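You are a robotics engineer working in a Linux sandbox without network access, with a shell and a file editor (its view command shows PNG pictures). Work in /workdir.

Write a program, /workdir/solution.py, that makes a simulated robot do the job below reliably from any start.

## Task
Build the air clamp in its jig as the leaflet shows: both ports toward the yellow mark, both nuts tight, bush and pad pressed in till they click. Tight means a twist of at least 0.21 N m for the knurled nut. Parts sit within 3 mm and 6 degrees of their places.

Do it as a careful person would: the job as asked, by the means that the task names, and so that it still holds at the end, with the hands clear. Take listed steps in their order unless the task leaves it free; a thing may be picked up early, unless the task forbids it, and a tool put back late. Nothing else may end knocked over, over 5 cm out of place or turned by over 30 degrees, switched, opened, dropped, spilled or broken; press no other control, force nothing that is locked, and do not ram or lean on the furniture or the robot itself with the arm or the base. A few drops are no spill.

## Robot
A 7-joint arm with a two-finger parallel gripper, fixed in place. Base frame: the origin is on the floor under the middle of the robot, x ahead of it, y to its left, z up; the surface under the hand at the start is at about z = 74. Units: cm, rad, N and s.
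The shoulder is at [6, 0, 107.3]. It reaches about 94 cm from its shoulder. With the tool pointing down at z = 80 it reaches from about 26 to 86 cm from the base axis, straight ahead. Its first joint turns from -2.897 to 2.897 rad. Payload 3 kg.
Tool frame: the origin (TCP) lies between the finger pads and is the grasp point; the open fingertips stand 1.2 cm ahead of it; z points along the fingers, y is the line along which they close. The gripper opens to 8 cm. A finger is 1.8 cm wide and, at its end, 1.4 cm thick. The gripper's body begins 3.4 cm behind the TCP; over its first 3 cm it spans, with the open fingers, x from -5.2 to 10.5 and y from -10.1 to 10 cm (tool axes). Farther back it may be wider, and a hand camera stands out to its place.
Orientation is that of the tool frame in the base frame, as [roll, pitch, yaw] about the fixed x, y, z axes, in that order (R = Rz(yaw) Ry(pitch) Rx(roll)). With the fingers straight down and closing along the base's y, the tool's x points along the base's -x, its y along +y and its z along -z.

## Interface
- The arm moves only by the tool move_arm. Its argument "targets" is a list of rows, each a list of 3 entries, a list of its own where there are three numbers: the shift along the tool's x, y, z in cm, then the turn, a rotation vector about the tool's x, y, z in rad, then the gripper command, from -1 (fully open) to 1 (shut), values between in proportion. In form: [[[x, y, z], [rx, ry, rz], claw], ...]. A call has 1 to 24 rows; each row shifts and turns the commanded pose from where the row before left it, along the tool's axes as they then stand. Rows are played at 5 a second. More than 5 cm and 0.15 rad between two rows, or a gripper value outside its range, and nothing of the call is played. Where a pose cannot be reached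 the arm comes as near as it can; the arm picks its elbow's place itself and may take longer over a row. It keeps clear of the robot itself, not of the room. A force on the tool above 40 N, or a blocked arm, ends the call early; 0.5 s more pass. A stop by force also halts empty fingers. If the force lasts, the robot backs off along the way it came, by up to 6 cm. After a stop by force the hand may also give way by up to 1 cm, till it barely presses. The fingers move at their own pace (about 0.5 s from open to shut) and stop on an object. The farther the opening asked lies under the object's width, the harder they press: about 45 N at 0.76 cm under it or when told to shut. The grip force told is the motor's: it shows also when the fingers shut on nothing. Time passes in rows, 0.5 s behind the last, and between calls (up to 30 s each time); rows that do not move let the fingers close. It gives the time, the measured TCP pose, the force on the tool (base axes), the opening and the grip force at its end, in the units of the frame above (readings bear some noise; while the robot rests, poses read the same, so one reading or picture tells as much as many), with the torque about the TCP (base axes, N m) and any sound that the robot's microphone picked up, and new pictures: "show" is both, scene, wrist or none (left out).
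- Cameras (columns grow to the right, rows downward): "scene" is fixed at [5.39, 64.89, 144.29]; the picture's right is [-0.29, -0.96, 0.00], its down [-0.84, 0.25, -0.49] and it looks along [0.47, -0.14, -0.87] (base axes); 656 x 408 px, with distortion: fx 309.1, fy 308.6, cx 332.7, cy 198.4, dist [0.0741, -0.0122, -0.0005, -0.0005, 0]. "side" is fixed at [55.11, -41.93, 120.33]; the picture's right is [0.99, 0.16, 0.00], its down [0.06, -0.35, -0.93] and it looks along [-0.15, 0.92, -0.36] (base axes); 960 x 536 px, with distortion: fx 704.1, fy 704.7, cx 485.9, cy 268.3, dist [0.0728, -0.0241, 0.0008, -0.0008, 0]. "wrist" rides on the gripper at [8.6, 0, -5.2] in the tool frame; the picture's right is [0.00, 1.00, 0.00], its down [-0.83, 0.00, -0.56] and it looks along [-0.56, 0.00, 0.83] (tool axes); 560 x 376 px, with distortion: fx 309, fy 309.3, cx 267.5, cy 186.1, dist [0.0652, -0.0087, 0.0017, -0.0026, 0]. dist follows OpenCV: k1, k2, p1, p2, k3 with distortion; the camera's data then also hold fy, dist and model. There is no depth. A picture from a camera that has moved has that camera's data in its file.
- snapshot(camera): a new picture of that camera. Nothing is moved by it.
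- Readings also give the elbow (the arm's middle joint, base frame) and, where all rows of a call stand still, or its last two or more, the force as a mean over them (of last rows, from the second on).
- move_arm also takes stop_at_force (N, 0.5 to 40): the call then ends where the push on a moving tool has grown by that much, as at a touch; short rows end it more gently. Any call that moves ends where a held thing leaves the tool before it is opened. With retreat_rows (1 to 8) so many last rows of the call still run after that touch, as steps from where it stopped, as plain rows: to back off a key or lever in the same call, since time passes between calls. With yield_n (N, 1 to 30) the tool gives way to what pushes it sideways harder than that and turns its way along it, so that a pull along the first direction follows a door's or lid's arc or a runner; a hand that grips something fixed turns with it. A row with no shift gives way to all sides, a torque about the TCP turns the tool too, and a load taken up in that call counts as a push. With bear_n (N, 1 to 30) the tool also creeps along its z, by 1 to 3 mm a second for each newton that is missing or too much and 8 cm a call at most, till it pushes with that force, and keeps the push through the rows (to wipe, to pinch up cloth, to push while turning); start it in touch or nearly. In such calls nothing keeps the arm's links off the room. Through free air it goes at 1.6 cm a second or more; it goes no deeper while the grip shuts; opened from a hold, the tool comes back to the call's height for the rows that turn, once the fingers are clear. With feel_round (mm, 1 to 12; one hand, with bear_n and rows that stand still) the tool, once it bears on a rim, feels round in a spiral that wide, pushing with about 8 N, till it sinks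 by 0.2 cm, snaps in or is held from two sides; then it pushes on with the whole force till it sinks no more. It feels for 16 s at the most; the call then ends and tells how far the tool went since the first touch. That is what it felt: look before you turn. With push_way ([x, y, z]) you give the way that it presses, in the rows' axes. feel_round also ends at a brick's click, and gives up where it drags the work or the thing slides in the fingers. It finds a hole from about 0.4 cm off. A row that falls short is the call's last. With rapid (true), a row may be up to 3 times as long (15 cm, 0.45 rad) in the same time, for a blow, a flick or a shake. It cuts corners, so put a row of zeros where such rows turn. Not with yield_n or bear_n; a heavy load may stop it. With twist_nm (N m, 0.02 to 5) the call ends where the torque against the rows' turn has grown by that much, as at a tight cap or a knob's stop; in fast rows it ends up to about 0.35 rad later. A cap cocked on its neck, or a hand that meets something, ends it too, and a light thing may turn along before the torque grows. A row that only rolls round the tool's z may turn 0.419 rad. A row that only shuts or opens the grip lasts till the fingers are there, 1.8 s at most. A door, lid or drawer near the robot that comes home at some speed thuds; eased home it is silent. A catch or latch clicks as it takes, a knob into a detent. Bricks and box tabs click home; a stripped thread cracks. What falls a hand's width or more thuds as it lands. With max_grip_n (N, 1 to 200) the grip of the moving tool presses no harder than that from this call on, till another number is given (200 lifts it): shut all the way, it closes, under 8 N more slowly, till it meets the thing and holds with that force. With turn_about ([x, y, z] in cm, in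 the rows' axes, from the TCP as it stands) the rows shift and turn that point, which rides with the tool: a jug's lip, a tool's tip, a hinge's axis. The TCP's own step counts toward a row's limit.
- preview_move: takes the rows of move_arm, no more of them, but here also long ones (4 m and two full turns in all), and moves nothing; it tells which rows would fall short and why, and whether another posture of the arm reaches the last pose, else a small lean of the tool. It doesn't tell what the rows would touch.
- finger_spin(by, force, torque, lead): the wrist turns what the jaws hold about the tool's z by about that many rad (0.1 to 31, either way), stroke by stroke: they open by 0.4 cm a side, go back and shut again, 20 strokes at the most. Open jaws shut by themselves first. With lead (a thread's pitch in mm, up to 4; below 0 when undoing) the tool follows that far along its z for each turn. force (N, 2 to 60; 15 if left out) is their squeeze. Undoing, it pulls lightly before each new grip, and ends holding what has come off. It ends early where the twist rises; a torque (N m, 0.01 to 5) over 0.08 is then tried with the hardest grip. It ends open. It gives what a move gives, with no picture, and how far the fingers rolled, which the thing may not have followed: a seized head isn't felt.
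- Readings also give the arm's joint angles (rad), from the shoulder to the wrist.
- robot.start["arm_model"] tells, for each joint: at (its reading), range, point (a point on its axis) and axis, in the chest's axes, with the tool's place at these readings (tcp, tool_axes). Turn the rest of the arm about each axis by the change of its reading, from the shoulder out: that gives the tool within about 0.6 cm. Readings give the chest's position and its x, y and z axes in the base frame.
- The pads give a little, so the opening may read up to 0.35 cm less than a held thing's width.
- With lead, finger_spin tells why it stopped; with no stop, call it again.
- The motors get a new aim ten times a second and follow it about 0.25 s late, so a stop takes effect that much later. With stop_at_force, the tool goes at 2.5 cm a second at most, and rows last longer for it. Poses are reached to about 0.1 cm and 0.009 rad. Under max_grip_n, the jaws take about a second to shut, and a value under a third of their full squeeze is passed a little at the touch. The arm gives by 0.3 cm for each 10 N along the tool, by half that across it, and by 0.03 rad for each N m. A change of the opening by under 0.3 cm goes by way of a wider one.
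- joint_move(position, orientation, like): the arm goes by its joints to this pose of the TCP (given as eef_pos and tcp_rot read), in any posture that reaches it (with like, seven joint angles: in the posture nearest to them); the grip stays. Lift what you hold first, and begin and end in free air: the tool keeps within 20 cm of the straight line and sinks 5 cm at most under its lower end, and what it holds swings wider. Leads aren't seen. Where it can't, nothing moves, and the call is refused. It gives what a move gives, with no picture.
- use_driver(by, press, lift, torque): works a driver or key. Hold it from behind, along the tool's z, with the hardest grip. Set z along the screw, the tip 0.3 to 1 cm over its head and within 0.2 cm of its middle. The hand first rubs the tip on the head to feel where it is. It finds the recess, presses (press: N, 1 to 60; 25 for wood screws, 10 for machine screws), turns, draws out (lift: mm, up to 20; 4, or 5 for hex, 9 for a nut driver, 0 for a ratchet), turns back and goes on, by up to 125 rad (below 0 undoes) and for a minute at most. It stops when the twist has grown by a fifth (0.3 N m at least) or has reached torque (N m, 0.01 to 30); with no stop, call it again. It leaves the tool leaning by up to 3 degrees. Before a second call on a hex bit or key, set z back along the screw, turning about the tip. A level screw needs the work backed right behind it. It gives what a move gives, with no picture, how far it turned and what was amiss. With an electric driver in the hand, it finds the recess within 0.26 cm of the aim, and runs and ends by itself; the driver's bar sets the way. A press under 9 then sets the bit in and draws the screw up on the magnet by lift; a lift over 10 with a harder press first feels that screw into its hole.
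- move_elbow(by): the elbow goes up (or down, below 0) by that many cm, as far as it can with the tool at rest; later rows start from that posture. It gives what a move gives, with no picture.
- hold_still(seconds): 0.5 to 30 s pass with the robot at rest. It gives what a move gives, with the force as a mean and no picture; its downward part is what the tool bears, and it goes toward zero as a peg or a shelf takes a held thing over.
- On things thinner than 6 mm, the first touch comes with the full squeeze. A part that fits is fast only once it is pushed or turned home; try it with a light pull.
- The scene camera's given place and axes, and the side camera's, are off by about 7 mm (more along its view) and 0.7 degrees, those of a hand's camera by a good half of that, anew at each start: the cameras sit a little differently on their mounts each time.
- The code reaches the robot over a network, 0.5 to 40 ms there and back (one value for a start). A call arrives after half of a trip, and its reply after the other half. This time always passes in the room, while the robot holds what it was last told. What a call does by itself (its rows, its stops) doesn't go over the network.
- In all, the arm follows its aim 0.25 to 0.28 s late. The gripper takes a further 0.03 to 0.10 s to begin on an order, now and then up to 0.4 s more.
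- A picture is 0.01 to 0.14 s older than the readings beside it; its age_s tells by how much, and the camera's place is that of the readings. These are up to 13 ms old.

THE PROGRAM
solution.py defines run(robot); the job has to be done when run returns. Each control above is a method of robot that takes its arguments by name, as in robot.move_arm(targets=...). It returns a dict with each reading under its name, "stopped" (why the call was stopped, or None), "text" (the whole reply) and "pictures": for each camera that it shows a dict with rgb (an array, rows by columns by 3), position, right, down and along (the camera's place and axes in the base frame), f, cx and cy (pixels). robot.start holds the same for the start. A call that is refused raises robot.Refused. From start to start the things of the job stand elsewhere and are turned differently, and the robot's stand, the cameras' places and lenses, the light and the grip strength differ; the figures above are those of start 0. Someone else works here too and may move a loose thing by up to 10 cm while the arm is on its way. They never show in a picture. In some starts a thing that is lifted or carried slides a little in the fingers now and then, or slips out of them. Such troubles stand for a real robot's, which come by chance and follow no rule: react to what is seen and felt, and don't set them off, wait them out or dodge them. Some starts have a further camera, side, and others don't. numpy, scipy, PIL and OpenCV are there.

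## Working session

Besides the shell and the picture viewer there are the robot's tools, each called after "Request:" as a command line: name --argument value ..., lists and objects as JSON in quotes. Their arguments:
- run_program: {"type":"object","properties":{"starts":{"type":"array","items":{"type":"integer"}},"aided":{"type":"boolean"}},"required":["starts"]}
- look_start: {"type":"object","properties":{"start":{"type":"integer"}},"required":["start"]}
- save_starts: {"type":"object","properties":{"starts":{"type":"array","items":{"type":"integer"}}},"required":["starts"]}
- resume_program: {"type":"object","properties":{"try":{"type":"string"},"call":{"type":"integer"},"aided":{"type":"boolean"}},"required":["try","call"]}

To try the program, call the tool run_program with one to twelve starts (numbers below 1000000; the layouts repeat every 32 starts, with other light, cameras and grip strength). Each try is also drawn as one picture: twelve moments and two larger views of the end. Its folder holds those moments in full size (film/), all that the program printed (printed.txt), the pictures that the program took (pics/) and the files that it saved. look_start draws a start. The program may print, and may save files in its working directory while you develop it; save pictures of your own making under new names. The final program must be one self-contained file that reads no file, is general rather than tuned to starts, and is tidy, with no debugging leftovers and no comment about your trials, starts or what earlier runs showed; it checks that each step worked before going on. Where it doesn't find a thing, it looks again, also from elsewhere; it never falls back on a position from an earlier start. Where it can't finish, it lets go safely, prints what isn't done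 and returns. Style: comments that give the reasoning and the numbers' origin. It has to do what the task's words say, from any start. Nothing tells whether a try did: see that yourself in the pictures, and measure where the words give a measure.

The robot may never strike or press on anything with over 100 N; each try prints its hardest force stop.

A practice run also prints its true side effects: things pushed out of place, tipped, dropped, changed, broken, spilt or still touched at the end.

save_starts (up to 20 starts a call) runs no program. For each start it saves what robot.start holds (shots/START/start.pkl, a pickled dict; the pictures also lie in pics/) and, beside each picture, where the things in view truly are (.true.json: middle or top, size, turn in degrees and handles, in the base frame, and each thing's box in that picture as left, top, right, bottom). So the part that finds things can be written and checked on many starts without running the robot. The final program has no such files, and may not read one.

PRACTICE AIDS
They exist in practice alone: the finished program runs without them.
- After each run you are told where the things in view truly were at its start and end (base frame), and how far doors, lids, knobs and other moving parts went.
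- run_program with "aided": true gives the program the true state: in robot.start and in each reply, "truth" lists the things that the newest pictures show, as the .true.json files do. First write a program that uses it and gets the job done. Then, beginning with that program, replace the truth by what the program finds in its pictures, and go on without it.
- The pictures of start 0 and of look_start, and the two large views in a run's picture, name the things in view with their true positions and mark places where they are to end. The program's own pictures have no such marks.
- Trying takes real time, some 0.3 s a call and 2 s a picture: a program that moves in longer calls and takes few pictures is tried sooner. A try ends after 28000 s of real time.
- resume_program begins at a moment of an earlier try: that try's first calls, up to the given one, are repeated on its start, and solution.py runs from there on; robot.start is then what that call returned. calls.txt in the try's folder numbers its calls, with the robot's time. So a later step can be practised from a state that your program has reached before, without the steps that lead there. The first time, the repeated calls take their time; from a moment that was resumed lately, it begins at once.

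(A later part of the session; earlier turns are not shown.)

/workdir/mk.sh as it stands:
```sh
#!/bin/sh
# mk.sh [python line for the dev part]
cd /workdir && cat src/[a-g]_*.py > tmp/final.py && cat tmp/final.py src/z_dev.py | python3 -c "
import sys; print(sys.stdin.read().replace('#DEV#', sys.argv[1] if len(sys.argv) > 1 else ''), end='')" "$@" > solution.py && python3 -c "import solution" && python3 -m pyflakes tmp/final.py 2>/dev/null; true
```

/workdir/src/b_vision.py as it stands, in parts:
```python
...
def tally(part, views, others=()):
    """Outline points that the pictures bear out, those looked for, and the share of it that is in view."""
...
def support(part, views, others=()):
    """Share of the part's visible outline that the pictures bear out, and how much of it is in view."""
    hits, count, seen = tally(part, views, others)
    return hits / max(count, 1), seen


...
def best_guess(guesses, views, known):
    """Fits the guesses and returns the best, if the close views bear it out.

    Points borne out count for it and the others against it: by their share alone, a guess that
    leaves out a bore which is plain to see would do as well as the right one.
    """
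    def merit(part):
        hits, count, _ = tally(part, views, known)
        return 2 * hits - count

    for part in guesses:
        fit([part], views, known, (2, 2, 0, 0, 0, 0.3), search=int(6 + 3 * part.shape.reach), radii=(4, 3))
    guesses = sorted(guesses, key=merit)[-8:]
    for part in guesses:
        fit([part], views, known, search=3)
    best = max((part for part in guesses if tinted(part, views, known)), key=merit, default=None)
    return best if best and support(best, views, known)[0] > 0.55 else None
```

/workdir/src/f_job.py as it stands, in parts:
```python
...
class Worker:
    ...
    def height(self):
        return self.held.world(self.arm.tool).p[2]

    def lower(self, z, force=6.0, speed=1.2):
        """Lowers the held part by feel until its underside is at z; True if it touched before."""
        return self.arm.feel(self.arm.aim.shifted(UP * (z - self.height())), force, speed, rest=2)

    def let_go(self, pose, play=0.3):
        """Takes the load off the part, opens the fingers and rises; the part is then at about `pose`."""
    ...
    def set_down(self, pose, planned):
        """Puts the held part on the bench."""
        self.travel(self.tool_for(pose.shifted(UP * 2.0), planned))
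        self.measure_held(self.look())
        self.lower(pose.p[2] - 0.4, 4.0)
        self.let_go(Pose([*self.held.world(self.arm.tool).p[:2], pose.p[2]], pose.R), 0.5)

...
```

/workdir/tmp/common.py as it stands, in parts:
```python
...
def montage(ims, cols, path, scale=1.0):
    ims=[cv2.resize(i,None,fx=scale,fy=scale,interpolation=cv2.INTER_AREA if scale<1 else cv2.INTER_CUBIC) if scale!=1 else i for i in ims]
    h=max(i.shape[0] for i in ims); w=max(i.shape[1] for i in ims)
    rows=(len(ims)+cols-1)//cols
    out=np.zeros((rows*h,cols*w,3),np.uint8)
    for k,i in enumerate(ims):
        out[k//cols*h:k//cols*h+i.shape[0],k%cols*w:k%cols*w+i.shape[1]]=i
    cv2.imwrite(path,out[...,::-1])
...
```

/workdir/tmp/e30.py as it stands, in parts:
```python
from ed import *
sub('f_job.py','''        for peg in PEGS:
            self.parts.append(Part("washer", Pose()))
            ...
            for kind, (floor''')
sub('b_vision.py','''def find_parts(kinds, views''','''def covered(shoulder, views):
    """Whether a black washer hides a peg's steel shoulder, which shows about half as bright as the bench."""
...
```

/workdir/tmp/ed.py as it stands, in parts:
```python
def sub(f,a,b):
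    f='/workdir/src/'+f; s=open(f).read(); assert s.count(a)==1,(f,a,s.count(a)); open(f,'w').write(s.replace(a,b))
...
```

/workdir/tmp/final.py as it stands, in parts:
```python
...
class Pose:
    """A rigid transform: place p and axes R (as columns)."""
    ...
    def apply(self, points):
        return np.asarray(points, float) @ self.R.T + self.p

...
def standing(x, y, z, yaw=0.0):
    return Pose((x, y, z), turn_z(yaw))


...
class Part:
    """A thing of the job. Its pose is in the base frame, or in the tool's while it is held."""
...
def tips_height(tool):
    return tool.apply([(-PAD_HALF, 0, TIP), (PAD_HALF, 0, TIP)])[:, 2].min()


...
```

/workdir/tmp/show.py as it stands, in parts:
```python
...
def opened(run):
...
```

```bash
cd /workdir && sed -n 18,48p runs/025_start41/log.txt | cut -c1-330
```

```text
> attempt w @14
   #15 t50 move_arm 2  -> 4.33 7.93 94.62  F[1. 0. 0.]  op 7.99  aim[-0.03  0.02 -0.03]
   #16 t54 move_arm 20  -> 9.24 12.71 94.03  F[ 0.  0. -0.]  op 3.32  aim[ 0.09 -0.09 -0.01]
   #17 t57 move_arm 10 {'show': 'wrist'} -> 9.45 12.55 84.07  F[ 0. -1.  1.]  op 3.32  aim[-0.13  0.08  0.02]
      fit v13/1 holder (7.19 13.14 74.02 | yaw 166.8 tilt 0.0 0.0) d[ 0.01 -0.    0.  ] sup 1.00/0.83 
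   #18 t62 move_arm 21 {'stop_at_force': 6.0, 'show': 'wrist'} -> 9.25 12.88 76.76  F[-0.  1. -0.]  op 3.32  aim[ 0.08 -0.25  0.11]
      fit v14/2 holder (7.19 13.15 74.02 | yaw 167.0 tilt 0.0 0.0) d[0.01 0.01 0.  ] sup 0.93/0.49 
   #19 t63 move_arm 3  -> 9.31 12.64 76.74  F[-0.  0.  1.]  op 3.32  aim[ 0.08 -0.16  0.2 ]
   #20 t64 move_arm 3  -> 9.29 12.64 76.85  F[0. 0. 1.]  op 3.32  aim[ 0.12 -0.15  0.18]
   #21 t66 move_arm 7 {'max_grip_n': 200} -> 9.37 12.58 76.94  F[ 0. -0.  0.]  op 2.22  aim[ 0.04 -0.09  0.09]
   #22 t68 move_arm 6 {'show': 'wrist'} -> 9.36 12.62 78.93  F[-0. -0.  1.]  op 2.22  aim[ 0.05 -0.13  0.1 ]
   #23 t71 move_arm 10 {'stop_at_force': 4.0} -> 9.24 12.61 77.15  F[ 0. -1.  0.]  op 2.22  aim[ 0.17 -0.12 -0.02]
   #24 t72 move_arm 4  -> 9.24 12.62 77.10  F[ 0. -1. -0.]  op 3.28  aim[ 0.17 -0.13  0.03]
   #25 t74 move_arm 6 {'stop_at_force': 6.0, 'show': 'wrist'} -> 9.28 12.80 76.83  F[-0.  0. -0.]  op 3.28  aim[ 0.05 -0.14  0.04]
      fit v16/2 holder (7.19 13.14 74.02 | yaw 166.8 tilt 0.0 0.0) d[-0.01 -0.01  0.  ] sup 0.78/0.49 
   #26 t75 move_arm 3  -> 9.26 12.65 76.85  F[ 0.  0. -0.]  op 3.28  aim[ 0.11 -0.1   0.04]
   #27 t77 move_arm 7 {'max_grip_n': 12} -> 9.26 12.64 76.84  F[ 0.  0. -0.]  op 2.24  aim[ 0.1  -0.09  0.05]
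   #28 t80 move_arm 6 {'show': 'wrist'} -> 9.26 12.62 78.83  F[ 0. -0. -1.]  op 0.02 stopped in row 6: the held thing left the tool; the commanded pose is now the measured one 
   #29 t81 move_arm 3 {'show': 'wrist'} -> 9.26 12.63 78.85  F[ 0.  0. -0.]  op 0.02  aim[-0.   -0.01 -0.02]
   #30 t83 move_arm 10 {'stop_at_force': 4.0} -> 9.35 12.60 77.62  F[-1. -1.  2.]  op 0.02 stopped in row 7: the force on the tool changed by as much as was asked; the commanded pose now lies on the row's line, as far along as the tool got 
   #31 t84 move_arm 4  -> 9.35 12.60 77.62  F[-0. -0. -1.]  op 3.30  aim[-0.09  0.02  0.  ]
   #32 t86 move_arm 8 {'stop_at_force': 6.0, 'show': 'wrist'} -> 9.31 12.68 76.92  F[ 0. -0.  0.]  op 3.30  aim[ 0.02 -0.03 -0.05]
      fit v18/2 holder (7.19 13.14 74.02 | yaw 166.8 tilt 0.0 0.0) d[-0.  0.  0.] sup 0.90/0.48 
   #33 t89 move_arm 7 {'max_grip_n': 20} -> 9.31 12.68 76.92  F[-0.  1.  1.]  op 2.15  aim[ 0.02 -0.03 -0.05]
   #34 t90 move_arm 6 {'show': 'wrist'} -> 9.33 12.80 78.85  F[-0.  1. -0.]  op 2.15  aim[ 0.   -0.16  0.02]
   #35 t93 move_arm 10 {'stop_at_force': 4.0} -> 9.30 12.69 76.99  F[0. 0. 0.]  op 2.15  aim[ 0.03 -0.05 -0.02]
   #36 t95 move_arm 4  -> 9.31 12.68 76.99  F[-0. -0.  0.]  op 3.25  aim[ 0.02 -0.04 -0.02]
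   #37 t96 move_arm 4 {'stop_at_force': 6.0, 'show': 'wrist'} -> 9.22 12.74 77.12  F[ 0. -0.  0.]  op 3.25  aim[ 0.11 -0.1  -0.03]
      fit v20/2 holder (7.18 13.15 74.02 | yaw 167.0 tilt 0.0 0.0) d[0.   0.01 0.  ] sup 0.88/0.51 
   #38 t97 move_arm 3  -> 9.39 12.68 77.06  F[0. 0. 1.]  op 3.25  aim[ 0.01 -0.1   0.  ]
   #39 t99 move_arm 7 {'max_grip_n': 200} -> 9.39 12.68 77.06  F[-0. -0.  1.]  op 2.15  aim[ 0.01 -0.1   0.  ]
```

```bash
cd /workdir/tmp && cat > t31.py <<'E'
from show import *
ims=[]
for run,ns in (('024_start48',(63,19,21)),('024_start52',(26,22,24)),('024_start58',(22,23,24)),('024_start44',(38,39,40))):
    D,get=opened(run)
    for n in ns:
        v,fits,others=get(n)
        im=np.clip(v.image**0.6*200,0,255).astype(np.uint8); cv2.putText(im,run[-2:]+' '+str(n),(4,18),0,0.6,(255,255,0),2); ims.append(im)
montage(ims,3,'o.png')
E
python3 t31.py
```

```text
(no output)
```

View /workdir/tmp/o.png

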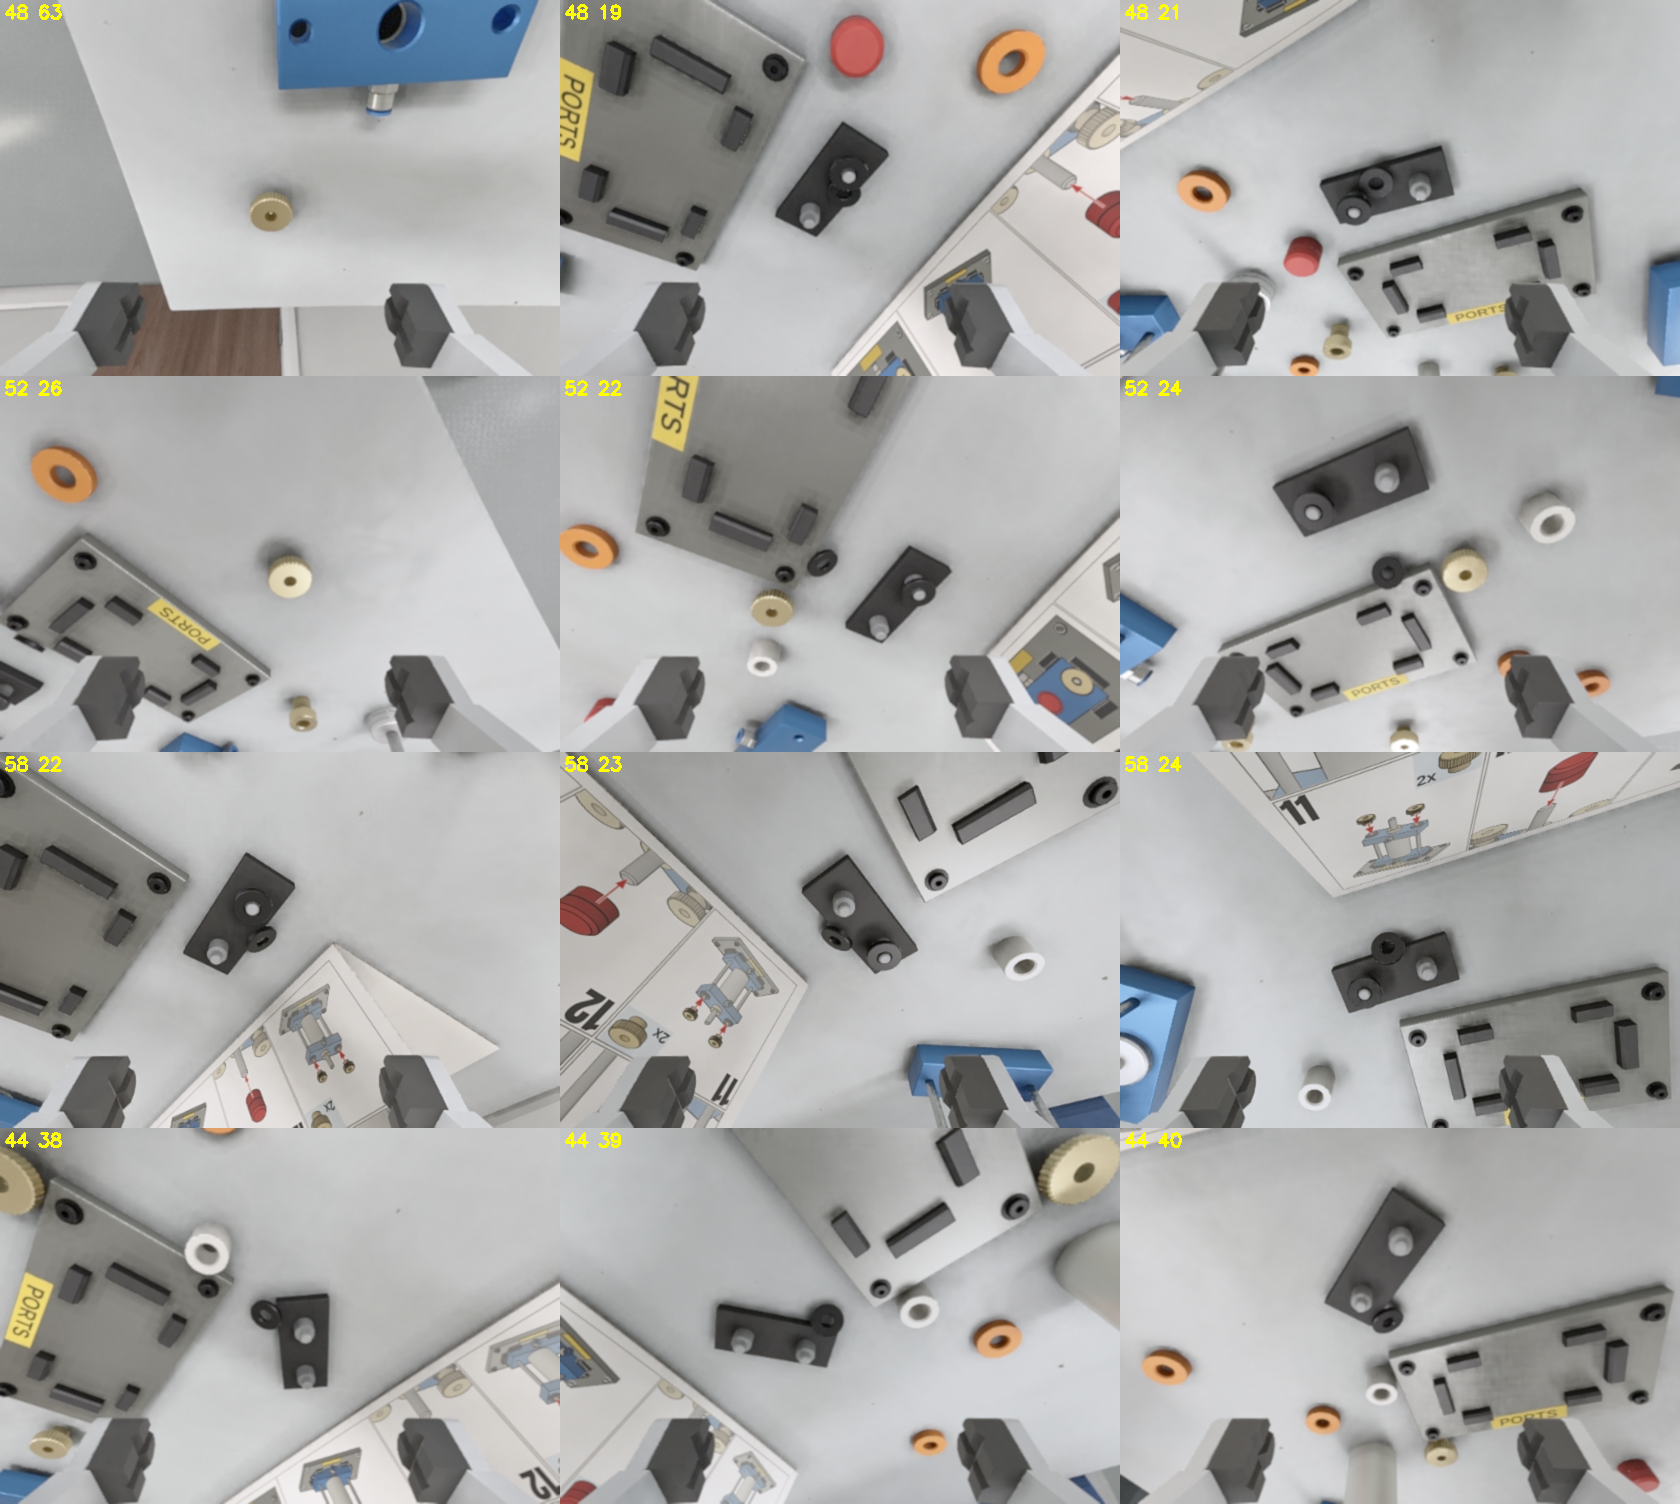

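```bash
cd /workdir/tmp && cat > e31.py <<'E'
from ed import *
sub('b_vision.py','''    return best if best and support(best, views, known)[0] > 0.55 else None''','''    return best if best and min(support(best, views, known)) > 0.55 else None''')
sub('f_job.py','''        self.lower(pose.p[2] - 0.4, 4.0)
        self.let_go(''','''        sink = tips_height(self.arm.tool) - self.bench_z         # the fingertips may reach below the part
        self.lower(max(pose.p[2] - 0.4, self.height() - sink), 4.0)
        self.let_go(''')
E
python3 e31.py && cat > t32.py <<'E'
from show import *
for run,n,xy in (('024_start48',65,(27.47,-15.52)),('024_start52',27,(-0.8,-13.67)),('024_start58',24,(-8.52,10.67)),('024_start44',24,(-7.77,18.06))):
    D,get=opened(run); vs=[get(k) for k in range(n-2,n+1)]
    J=standing(*D['jig'][0][:2],0,D['jig'][1])
    w=Part('washer',Pose(J.apply((*xy,74))))
    known=[p for p in vs[-1][2] if not (p.kind=='washer' and p.pose.p[2]<74.5)]
    print(run,support(w,[v[0] for v in vs],known),[tally(w,[v[0]],known) for v in vs])
E
python3 t32.py; cd ..; ./mk.sh
```

```text
024_start48 (np.float64(0.5555555555555556), np.float64(0.46153846153846156)) [(0, 0, 0), (np.int64(11), 21, np.float64(0.22580645161290322)), (np.int64(24), 42, np.float64(0.46153846153846156))]
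024_start52 (np.float64(0.5774647887323944), np.float64(0.41304347826086957)) [(0, 0, 0), (np.int64(12), 33, np.float64(0.358695652173913)), (np.int64(29), 38, np.float64(0.41304347826086957))]
024_start58 (np.float64(0.5859375), np.float64(0.5869565217391305)) [(np.int64(23), 39, np.float64(0.41935483870967744)), (np.int64(17), 35, np.float64(0.3804347826086957)), (np.int64(35), 54, np.float64(0.5869565217391305))]
024_start44 (np.float64(0.9084249084249084), np.float64(1.0)) [(np.int64(76), 91, np.float64(1.0)), (np.int64(84), 90, np.float64(1.0)), (np.int64(88), 92, np.float64(1.0))]
```

Request:
run_program --starts '[64,65,66,68,69,70,71,72]'

```text
start 64: the program ran to its end; ended at 1161 s after 563 calls; force stops 0; side effects: none; picture: runs/026_start64/film.png
truly, at the start (base frame, cm): rear end block middle [32.3, 65.2, 80.6], turned 79.0 degrees; buffer ring middle [38.7, 57.0, 74.4], turned 3.0 degrees; cylinder barrel middle [41.4, 29.5, 78.0], turned -158.0 degrees; piston rod middle [21.4, 51.7, 80.3], turned 136.0 degrees; stroke spacer middle [60.7, 27.0, 75.0], turned -82.0 degrees; buffer ring middle [47.9, 55.7, 74.4], turned 137.0 degrees; front end block middle [65.3, 32.6, 75.3], turned 131.0 degrees; flat washer middle [56.0, 53.6, 76.0], turned -69.0 degrees; flat washer middle [57.6, 49.5, 76.0], turned -69.0 degrees; rod bush middle [31.0, 51.1, 75.1], turned 93.0 degrees; pressure pad middle [80.5, 38.0, 75.0], turned 173.0 degrees; knurled nut middle [61.2, 43.3, 74.9], turned 20.0 degrees; knurled nut middle [71.7, 38.6, 74.9], turned 58.0 degrees
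truly, at the end (base frame, cm): rear end block middle [49.3, 41.4, 81.6], turned -45.0 degrees; buffer ring middle [49.9, 42.0, 78.0], turned -9.0 degrees; cylinder barrel middle [49.9, 42.0, 81.0], turned -154.0 degrees; piston rod middle [49.9, 42.0, 84.7], turned 102.0 degrees; stroke spacer middle [49.9, 42.0, 81.0], turned -40.0 degrees; buffer ring middle [49.9, 42.0, 82.4], turned 170.0 degrees; front end block middle [49.3, 41.4, 85.7], turned -46.0 degrees; flat washer middle [46.8, 45.2, 87.2], turned -61.0 degrees; flat washer middle [52.9, 38.9, 87.2], turned -178.0 degrees; rod bush middle [49.9, 42.0, 86.8], turned 77.0 degrees; pressure pad middle [49.9, 42.0, 91.0], turned -143.0 degrees; knurled nut middle [53.0, 38.9, 88.3], turned 17.0 degrees; knurled nut middle [46.8, 45.2, 88.3], turned 147.0 degrees; washer holder middle [56.8, 51.5, 75.2], turned -69.0 degrees; leaflet middle [71.8, 64.6, 87.3], turned -44.0 degrees

start 65: the program ran to its end; ended at 329 s after 128 calls; force stops 0; side effects: clamp barrel is still touched; picture: runs/026_start65/film.png
truly, at the start (base frame, cm): rear end block middle [39.3, 56.8, 80.6], turned 148.0 degrees; buffer ring middle [38.5, 40.8, 74.4], turned 61.0 degrees; cylinder barrel middle [54.6, 54.9, 78.0], turned -102.0 degrees; piston rod middle [23.9, 49.4, 80.3], turned -35.0 degrees; stroke spacer middle [30.7, 35.0, 75.0], turned -144.0 degrees; buffer ring middle [50.0, 13.0, 74.4], turned -154.0 degrees; front end block middle [75.7, 31.4, 75.3], turned -66.0 degrees; flat washer middle [65.5, 43.6, 76.0], turned -43.0 degrees; flat washer middle [68.7, 40.6, 76.0], turned -43.0 degrees; rod bush middle [43.1, 27.9, 75.1], turned -107.0 degrees; pressure pad middle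 [38.4, 31.9, 75.0], turned 140.0 degrees; knurled nut middle [70.0, 23.6, 74.9], turned -53.0 degrees; knurled nut middle [74.5, 11.7, 74.9], turned -99.0 degrees; washer holder middle [67.1, 42.1, 75.2], turned -43.0 degrees
truly, at the end (base frame, cm): rear end block middle [56.3, 34.5, 81.6], turned -45.0 degrees; buffer ring middle [38.5, 40.8, 74.4], turned 61.0 degrees; cylinder barrel middle [43.8, 54.0, 106.4], turned 130.0 degrees; piston rod middle [23.9, 49.4, 80.3], turned -35.0 degrees; stroke spacer middle [30.7, 35.0, 75.0], turned -144.0 degrees; buffer ring middle [55.4, 36.3, 78.0], turned -4.0 degrees; front end block middle [75.7, 31.4, 75.3], turned -66.0 degrees; flat washer middle [65.5, 43.6, 76.0], turned -43.0 degrees; flat washer middle [68.7, 40.6, 76.0], turned -43.0 degrees; rod bush middle [43.1, 27.9, 75.1], turned -107.0 degrees; pressure pad middle [38.4, 31.9, 75.0], turned 140.0 degrees; knurled nut middle [70.0, 23.6, 74.9], turned -53.0 degrees; knurled nut middle [74.5, 11.7, 74.9], turned -99.0 degrees; washer holder middle [67.1, 42.1, 75.2], turned -43.0 degrees
barrel: stopped on the way: stopped in row 7: the held thing left the tool; the commanded pose is now the measured one.
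barrel: stopped on the way: out of reach.
barrel: stopped on the way: out of reach.
barrel: stopped on the way: out of reach.
))])
        ^^^^^^^^^^^^^^^^^^^^^^^^^^^^^^^^^^^^^^^^^^^^^^^^^^^^^^^^^^^^^^^^^^^^^^^^^^^^^^^
  File "solution.py", line 2017, in call
    r = f(**k); _N[0] += 1
    return self._answer()
           ~~~~~~~~~~~~^^
Refused: it found no way there; nothing moved

start 66: the program ran to its end; ended at 1098 s after 524 calls; force stops 0; side effects: none; picture: runs/026_start66/film.png
truly, at the start (base frame, cm): rear end block middle [40.9, 68.0, 80.6], turned -42.0 degrees; buffer ring middle [51.8, 25.8, 74.4], turned -60.0 degrees; cylinder barrel middle [51.5, 59.4, 78.0], turned -4.0 degrees; piston rod middle [34.6, 36.5, 80.3], turned 99.0 degrees; stroke spacer middle [50.4, 33.1, 75.0], turned 48.0 degrees; buffer ring middle [27.9, 47.1, 74.4], turned -91.0 degrees; front end block middle [66.9, 11.7, 75.3], turned -143.0 degrees; flat washer middle [63.6, 50.6, 76.0], turned -45.0 degrees; flat washer middle [66.7, 47.5, 76.0], turned -45.0 degrees; rod bush middle [37.9, 53.6, 75.1], turned -79.0 degrees; pressure pad middle [73.2, 24.1, 75.0], turned 25.0 degrees; knurled nut middle [75.2, 34.1, 74.9], turned 78.0 degrees; knurled nut middle [63.2, 25.4, 74.9], turned 92.0 degrees
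truly, at the end (base frame, cm): rear end block middle [56.3, 41.4, 81.6], turned -45.0 degrees; buffer ring middle [56.9, 42.0, 82.4], turned -52.0 degrees; cylinder barrel middle [56.9, 42.0, 81.0], turned -8.0 degrees; piston rod middle [56.9, 42.0, 84.7], turned 82.0 degrees; stroke spacer middle [56.9, 42.0, 81.0], turned 42.0 degrees; buffer ring middle [56.9, 42.0, 78.0], turned 85.0 degrees; front end block middle [56.3, 41.4, 85.7], turned -45.0 degrees; flat washer middle [60.0, 38.9, 87.2], turned -154.0 degrees; flat washer middle [53.8, 45.1, 87.2], turned -135.0 degrees; rod bush middle [56.9, 42.0, 86.8], turned -101.0 degrees; pressure pad middle [56.9, 42.0, 91.0], turned 42.0 degrees; knurled nut middle [60.0, 38.9, 88.3], turned 174.0 degrees; knurled nut middle [53.8, 45.1, 88.3], turned -173.0 degrees; washer holder middle [65.2, 49.1, 75.2], turned -45.0 degrees; leaflet middle [72.3, 70.4, 87.3], turned -42.0 degrees

start 68: the program ran to its end; ended at 1132 s after 540 calls; force stops 0; side effects: none; picture: runs/026_start68/film.png
truly, at the start (base frame, cm): rear end block middle [31.3, 54.7, 80.6], turned 64.0 degrees; buffer ring middle [43.6, 65.7, 74.4], turned -85.0 degrees; cylinder barrel middle [41.4, 32.2, 78.0], turned -27.0 degrees; piston rod middle [45.9, 57.4, 80.3], turned -59.0 degrees; stroke spacer middle [51.7, 8.5, 75.0], turned 64.0 degrees; buffer ring middle [52.3, 59.8, 74.4], turned -169.0 degrees; front end block middle [71.6, 31.5, 75.3], turned -80.0 degrees; flat washer middle [59.4, 49.2, 76.0], turned -53.0 degrees; flat washer middle [62.1, 45.7, 76.0], turned -53.0 degrees; rod bush middle [78.9, 37.0, 75.1], turned -53.0 degrees; pressure pad middle [53.0, 20.4, 75.0], turned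 -44.0 degrees; knurled nut middle [69.8, 19.4, 74.9], turned 7.0 degrees; knurled nut middle [70.1, 45.6, 74.9], turned 131.0 degrees; washer holder middle [60.8, 47.5, 75.2], turned -53.0 degrees
truly, at the end (base frame, cm): rear end block middle [52.8, 37.9, 81.6], turned -45.0 degrees; buffer ring middle [53.4, 38.5, 78.0], turned -94.0 degrees; cylinder barrel middle [53.4, 38.5, 81.0], turned -30.0 degrees; piston rod middle [53.4, 38.5, 84.7], turned -83.0 degrees; stroke spacer middle [53.3, 38.4, 81.0], turned 86.0 degrees; buffer ring middle [53.3, 38.5, 82.4], turned -164.0 degrees; front end block middle [52.8, 37.9, 85.7], turned -46.0 degrees; flat washer middle [50.3, 41.6, 87.2], turned -61.0 degrees; flat washer middle [56.4, 35.3, 87.2], turned -154.0 degrees; rod bush middle [53.4, 38.5, 86.8], turned -41.0 degrees; pressure pad middle [53.4, 38.5, 91.0], turned -28.0 degrees; knurled nut middle [50.3, 41.6, 88.3], turned 83.0 degrees; knurled nut middle [56.5, 35.4, 88.3], turned -107.0 degrees; washer holder middle [60.7, 47.5, 75.2], turned -53.0 degrees; leaflet middle [73.9, 61.6, 87.3], turned -45.0 degrees
bush: the bush is not where it was.

start 69: the program ran to its end; ended at 1085 s after 514 calls; force stops 0; side effects: none; picture: runs/026_start69/film.png
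truly, at the start (base frame, cm): rear end block middle [42.1, 42.5, 80.6], turned -44.0 degrees; buffer ring middle [42.9, 29.3, 74.4], turned -127.0 degrees; cylinder barrel middle [43.6, 57.6, 78.0], turned -68.0 degrees; piston rod middle [52.5, 24.1, 80.3], turned -111.0 degrees; stroke spacer middle [60.0, 51.2, 75.0], turned 61.0 degrees; buffer ring middle [51.0, 11.8, 74.4], turned 163.0 degrees; front end block middle [79.2, 27.2, 75.3], turned -135.0 degrees; flat washer middle [66.2, 40.1, 76.0], turned -45.0 degrees; flat washer middle [69.4, 37.0, 76.0], turned -45.0 degrees; rod bush middle [70.2, 19.7, 75.1], turned -35.0 degrees; pressure pad middle [84.1, 19.6, 75.0], turned -48.0 degrees; knurled nut middle [56.8, 16.3, 74.9], turned 92.0 degrees; knurled nut middle [64.7, 7.9, 74.9], turned 33.0 degrees
truly, at the end (base frame, cm): rear end block middle [59.9, 30.8, 81.6], turned -46.0 degrees; buffer ring middle [60.5, 31.4, 78.0], turned -86.0 degrees; cylinder barrel middle [60.5, 31.4, 81.0], turned -77.0 degrees; piston rod middle [60.5, 31.4, 84.7], turned -110.0 degrees; stroke spacer middle [60.6, 31.4, 81.0], turned 45.0 degrees; buffer ring middle [60.5, 31.4, 82.4], turned 176.0 degrees; front end block middle [59.9, 30.8, 85.7], turned -46.0 degrees; flat washer middle [63.6, 28.3, 87.2], turned -156.0 degrees; flat washer middle [57.5, 34.6, 87.2], turned -136.0 degrees; rod bush middle [60.5, 31.4, 86.8], turned -31.0 degrees; pressure pad middle [60.5, 31.4, 91.0], turned -22.0 degrees; knurled nut middle [63.6, 28.3, 88.3], turned -163.0 degrees; knurled nut middle [57.4, 34.6, 88.3], turned 141.0 degrees; washer holder middle [67.8, 38.5, 75.2], turned -45.0 degrees; leaflet middle [78.4, 53.3, 87.3], turned -43.0 degrees
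spacer: the spacer is not where it was.

start 70: the program ran to its end; ended at 1196 s after 567 calls; force stops 0; side effects: none; picture: runs/026_start70/film.png
truly, at the start (base frame, cm): rear end block middle [31.1, 64.1, 80.6], turned -1.0 degrees; buffer ring middle [56.7, 45.5, 74.4], turned 166.0 degrees; cylinder barrel middle [37.8, 53.6, 78.0], turned 53.0 degrees; piston rod middle [28.1, 43.5, 80.3], turned 100.0 degrees; stroke spacer middle [55.3, 20.2, 75.0], turned 79.0 degrees; buffer ring middle [63.2, 51.9, 74.4], turned -135.0 degrees; front end block middle [81.0, 36.1, 75.3], turned -171.0 degrees; flat washer middle [50.6, 56.5, 76.0], turned -21.0 degrees; flat washer middle [54.7, 55.0, 76.0], turned -21.0 degrees; rod bush middle [39.6, 34.2, 75.1], turned 173.0 degrees; pressure pad middle [72.3, 31.1, 75.0], turned -36.0 degrees; knurled nut middle [40.9, 26.7, 74.9], turned 4.0 degrees; knurled nut middle [64.0, 26.2, 74.9], turned -84.0 degrees; washer holder middle [52.6, 55.8, 75.2], turned -21.0 degrees
truly, at the end (base frame, cm): rear end block middle [45.7, 45.0, 81.6], turned -45.0 degrees; buffer ring middle [46.3, 45.6, 78.0], turned -166.0 degrees; cylinder barrel middle [46.3, 45.6, 81.0], turned 39.0 degrees; piston rod middle [46.3, 45.6, 84.7], turned 84.0 degrees; stroke spacer middle [46.3, 45.6, 81.0], turned 105.0 degrees; buffer ring middle [46.3, 45.6, 82.4], turned 140.0 degrees; front end block middle [45.7, 45.0, 85.7], turned -45.0 degrees; flat washer middle [49.4, 42.5, 87.2], turned -135.0 degrees; flat washer middle [43.2, 48.7, 87.2], turned -98.0 degrees; rod bush middle [46.3, 45.6, 86.8], turned 176.0 degrees; pressure pad middle [46.3, 45.6, 91.0], turned -10.0 degrees; knurled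 nut middle [49.5, 42.5, 88.3], turned 136.0 degrees; knurled nut middle [43.2, 48.7, 88.3], turned -36.0 degrees; washer holder middle [52.6, 55.8, 75.2], turned -21.0 degrees; leaflet middle [66.8, 68.6, 87.3], turned -42.0 degrees
second ring: the ring is not where it was.

start 71: the program ran to its end; ended at 1033 s after 496 calls; force stops 0; side effects: none; picture: runs/026_start71/film.png
truly, at the start (base frame, cm): rear end block middle [37.3, 60.6, 80.6], turned -105.0 degrees; buffer ring middle [51.8, 25.5, 74.4], turned -147.0 degrees; cylinder barrel middle [48.2, 19.9, 78.0], turned 151.0 degrees; piston rod middle [22.5, 42.2, 80.3], turned -86.0 degrees; stroke spacer middle [65.0, 30.0, 75.0], turned -143.0 degrees; buffer ring middle [30.4, 34.9, 74.4], turned -149.0 degrees; front end block middle [69.3, 14.9, 75.3], turned 137.0 degrees; flat washer middle [56.3, 49.6, 76.0], turned -33.0 degrees; flat washer middle [60.0, 47.2, 76.0], turned -33.0 degrees; rod bush middle [40.7, 18.9, 75.1], turned 54.0 degrees; pressure pad middle [79.7, 33.3, 75.0], turned 136.0 degrees; knurled nut middle [41.5, 29.4, 74.9], turned 119.0 degrees; knurled nut middle [61.6, 25.6, 74.9], turned -4.0 degrees
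truly, at the end (base frame, cm): rear end block middle [52.8, 37.9, 81.6], turned -45.0 degrees; buffer ring middle [53.4, 38.5, 82.4], turned -146.0 degrees; cylinder barrel middle [53.4, 38.5, 81.0], turned 174.0 degrees; piston rod middle [53.4, 38.5, 84.7], turned -124.0 degrees; stroke spacer middle [53.4, 38.5, 81.0], turned -134.0 degrees; buffer ring middle [53.4, 38.5, 78.0], turned 44.0 degrees; front end block middle [52.8, 37.9, 85.7], turned -46.0 degrees; flat washer middle [56.5, 35.3, 87.2], turned 24.0 degrees; flat washer middle [50.3, 41.6, 87.2], turned 14.0 degrees; rod bush middle [53.4, 38.5, 86.8], turned 57.0 degrees; pressure pad middle [53.4, 38.5, 91.0], turned 151.0 degrees; knurled nut middle [50.3, 41.6, 88.3], turned -162.0 degrees; knurled nut middle [56.5, 35.4, 88.3], turned 87.0 degrees; washer holder middle [58.1, 48.5, 75.2], turned -33.0 degrees; leaflet middle [68.2, 59.5, 87.3], turned -43.0 degrees

start 72: the program ran to its end; ended at 1190 s after 574 calls; force stops 0; side effects: none; picture: runs/026_start72/film.png
truly, at the start (base frame, cm): rear end block middle [44.0, 59.4, 80.6], turned -140.0 degrees; buffer ring middle [28.8, 39.4, 74.4], turned 76.0 degrees; cylinder barrel middle [32.9, 53.1, 78.0], turned -71.0 degrees; piston rod middle [31.3, 68.0, 80.3], turned -87.0 degrees; stroke spacer middle [56.7, 15.6, 75.0], turned -80.0 degrees; buffer ring middle [34.8, 35.6, 74.4], turned -15.0 degrees; front end block middle [64.6, 28.6, 75.3], turned 44.0 degrees; flat washer middle [63.7, 44.3, 76.0], turned -70.0 degrees; flat washer middle [65.2, 40.1, 76.0], turned -70.0 degrees; rod bush middle [23.7, 45.8, 75.1], turned 162.0 degrees; pressure pad middle [36.0, 44.4, 75.0], turned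 -174.0 degrees; knurled nut middle [53.7, 24.4, 74.9], turned 118.0 degrees; knurled nut middle [40.8, 25.0, 74.9], turned -154.0 degrees
truly, at the end (base frame, cm): rear end block middle [49.2, 41.5, 81.6], turned -46.0 degrees; buffer ring middle [49.8, 42.0, 82.4], turned 63.0 degrees; cylinder barrel middle [49.8, 42.0, 81.0], turned -88.0 degrees; piston rod middle [49.8, 42.0, 84.7], turned -114.0 degrees; stroke spacer middle [49.8, 42.1, 81.0], turned -39.0 degrees; buffer ring middle [49.8, 42.1, 78.0], turned 10.0 degrees; front end block middle [49.2, 41.5, 85.7], turned -46.0 degrees; flat washer middle [46.8, 45.2, 87.2], turned -46.0 degrees; flat washer middle [52.9, 39.0, 87.2], turned -20.0 degrees; rod bush middle [49.8, 42.1, 86.8], turned 137.0 degrees; pressure pad middle [49.8, 42.0, 91.0], turned -110.0 degrees; knurled nut middle [46.8, 45.2, 88.3], turned -170.0 degrees; knurled nut middle [52.9, 38.9, 88.3], turned -70.0 degrees; washer holder middle [64.4, 42.2, 75.2], turned -70.0 degrees; leaflet middle [76.5, 51.6, 87.3], turned -44.0 degrees
truly, parts that move: top tool cabinet drawer slides from 0 (shut) to 375 (open) mm: 0 at the start, 0 to 0 on the way, 0 at the end
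spacer: the spacer is not where it was.
```

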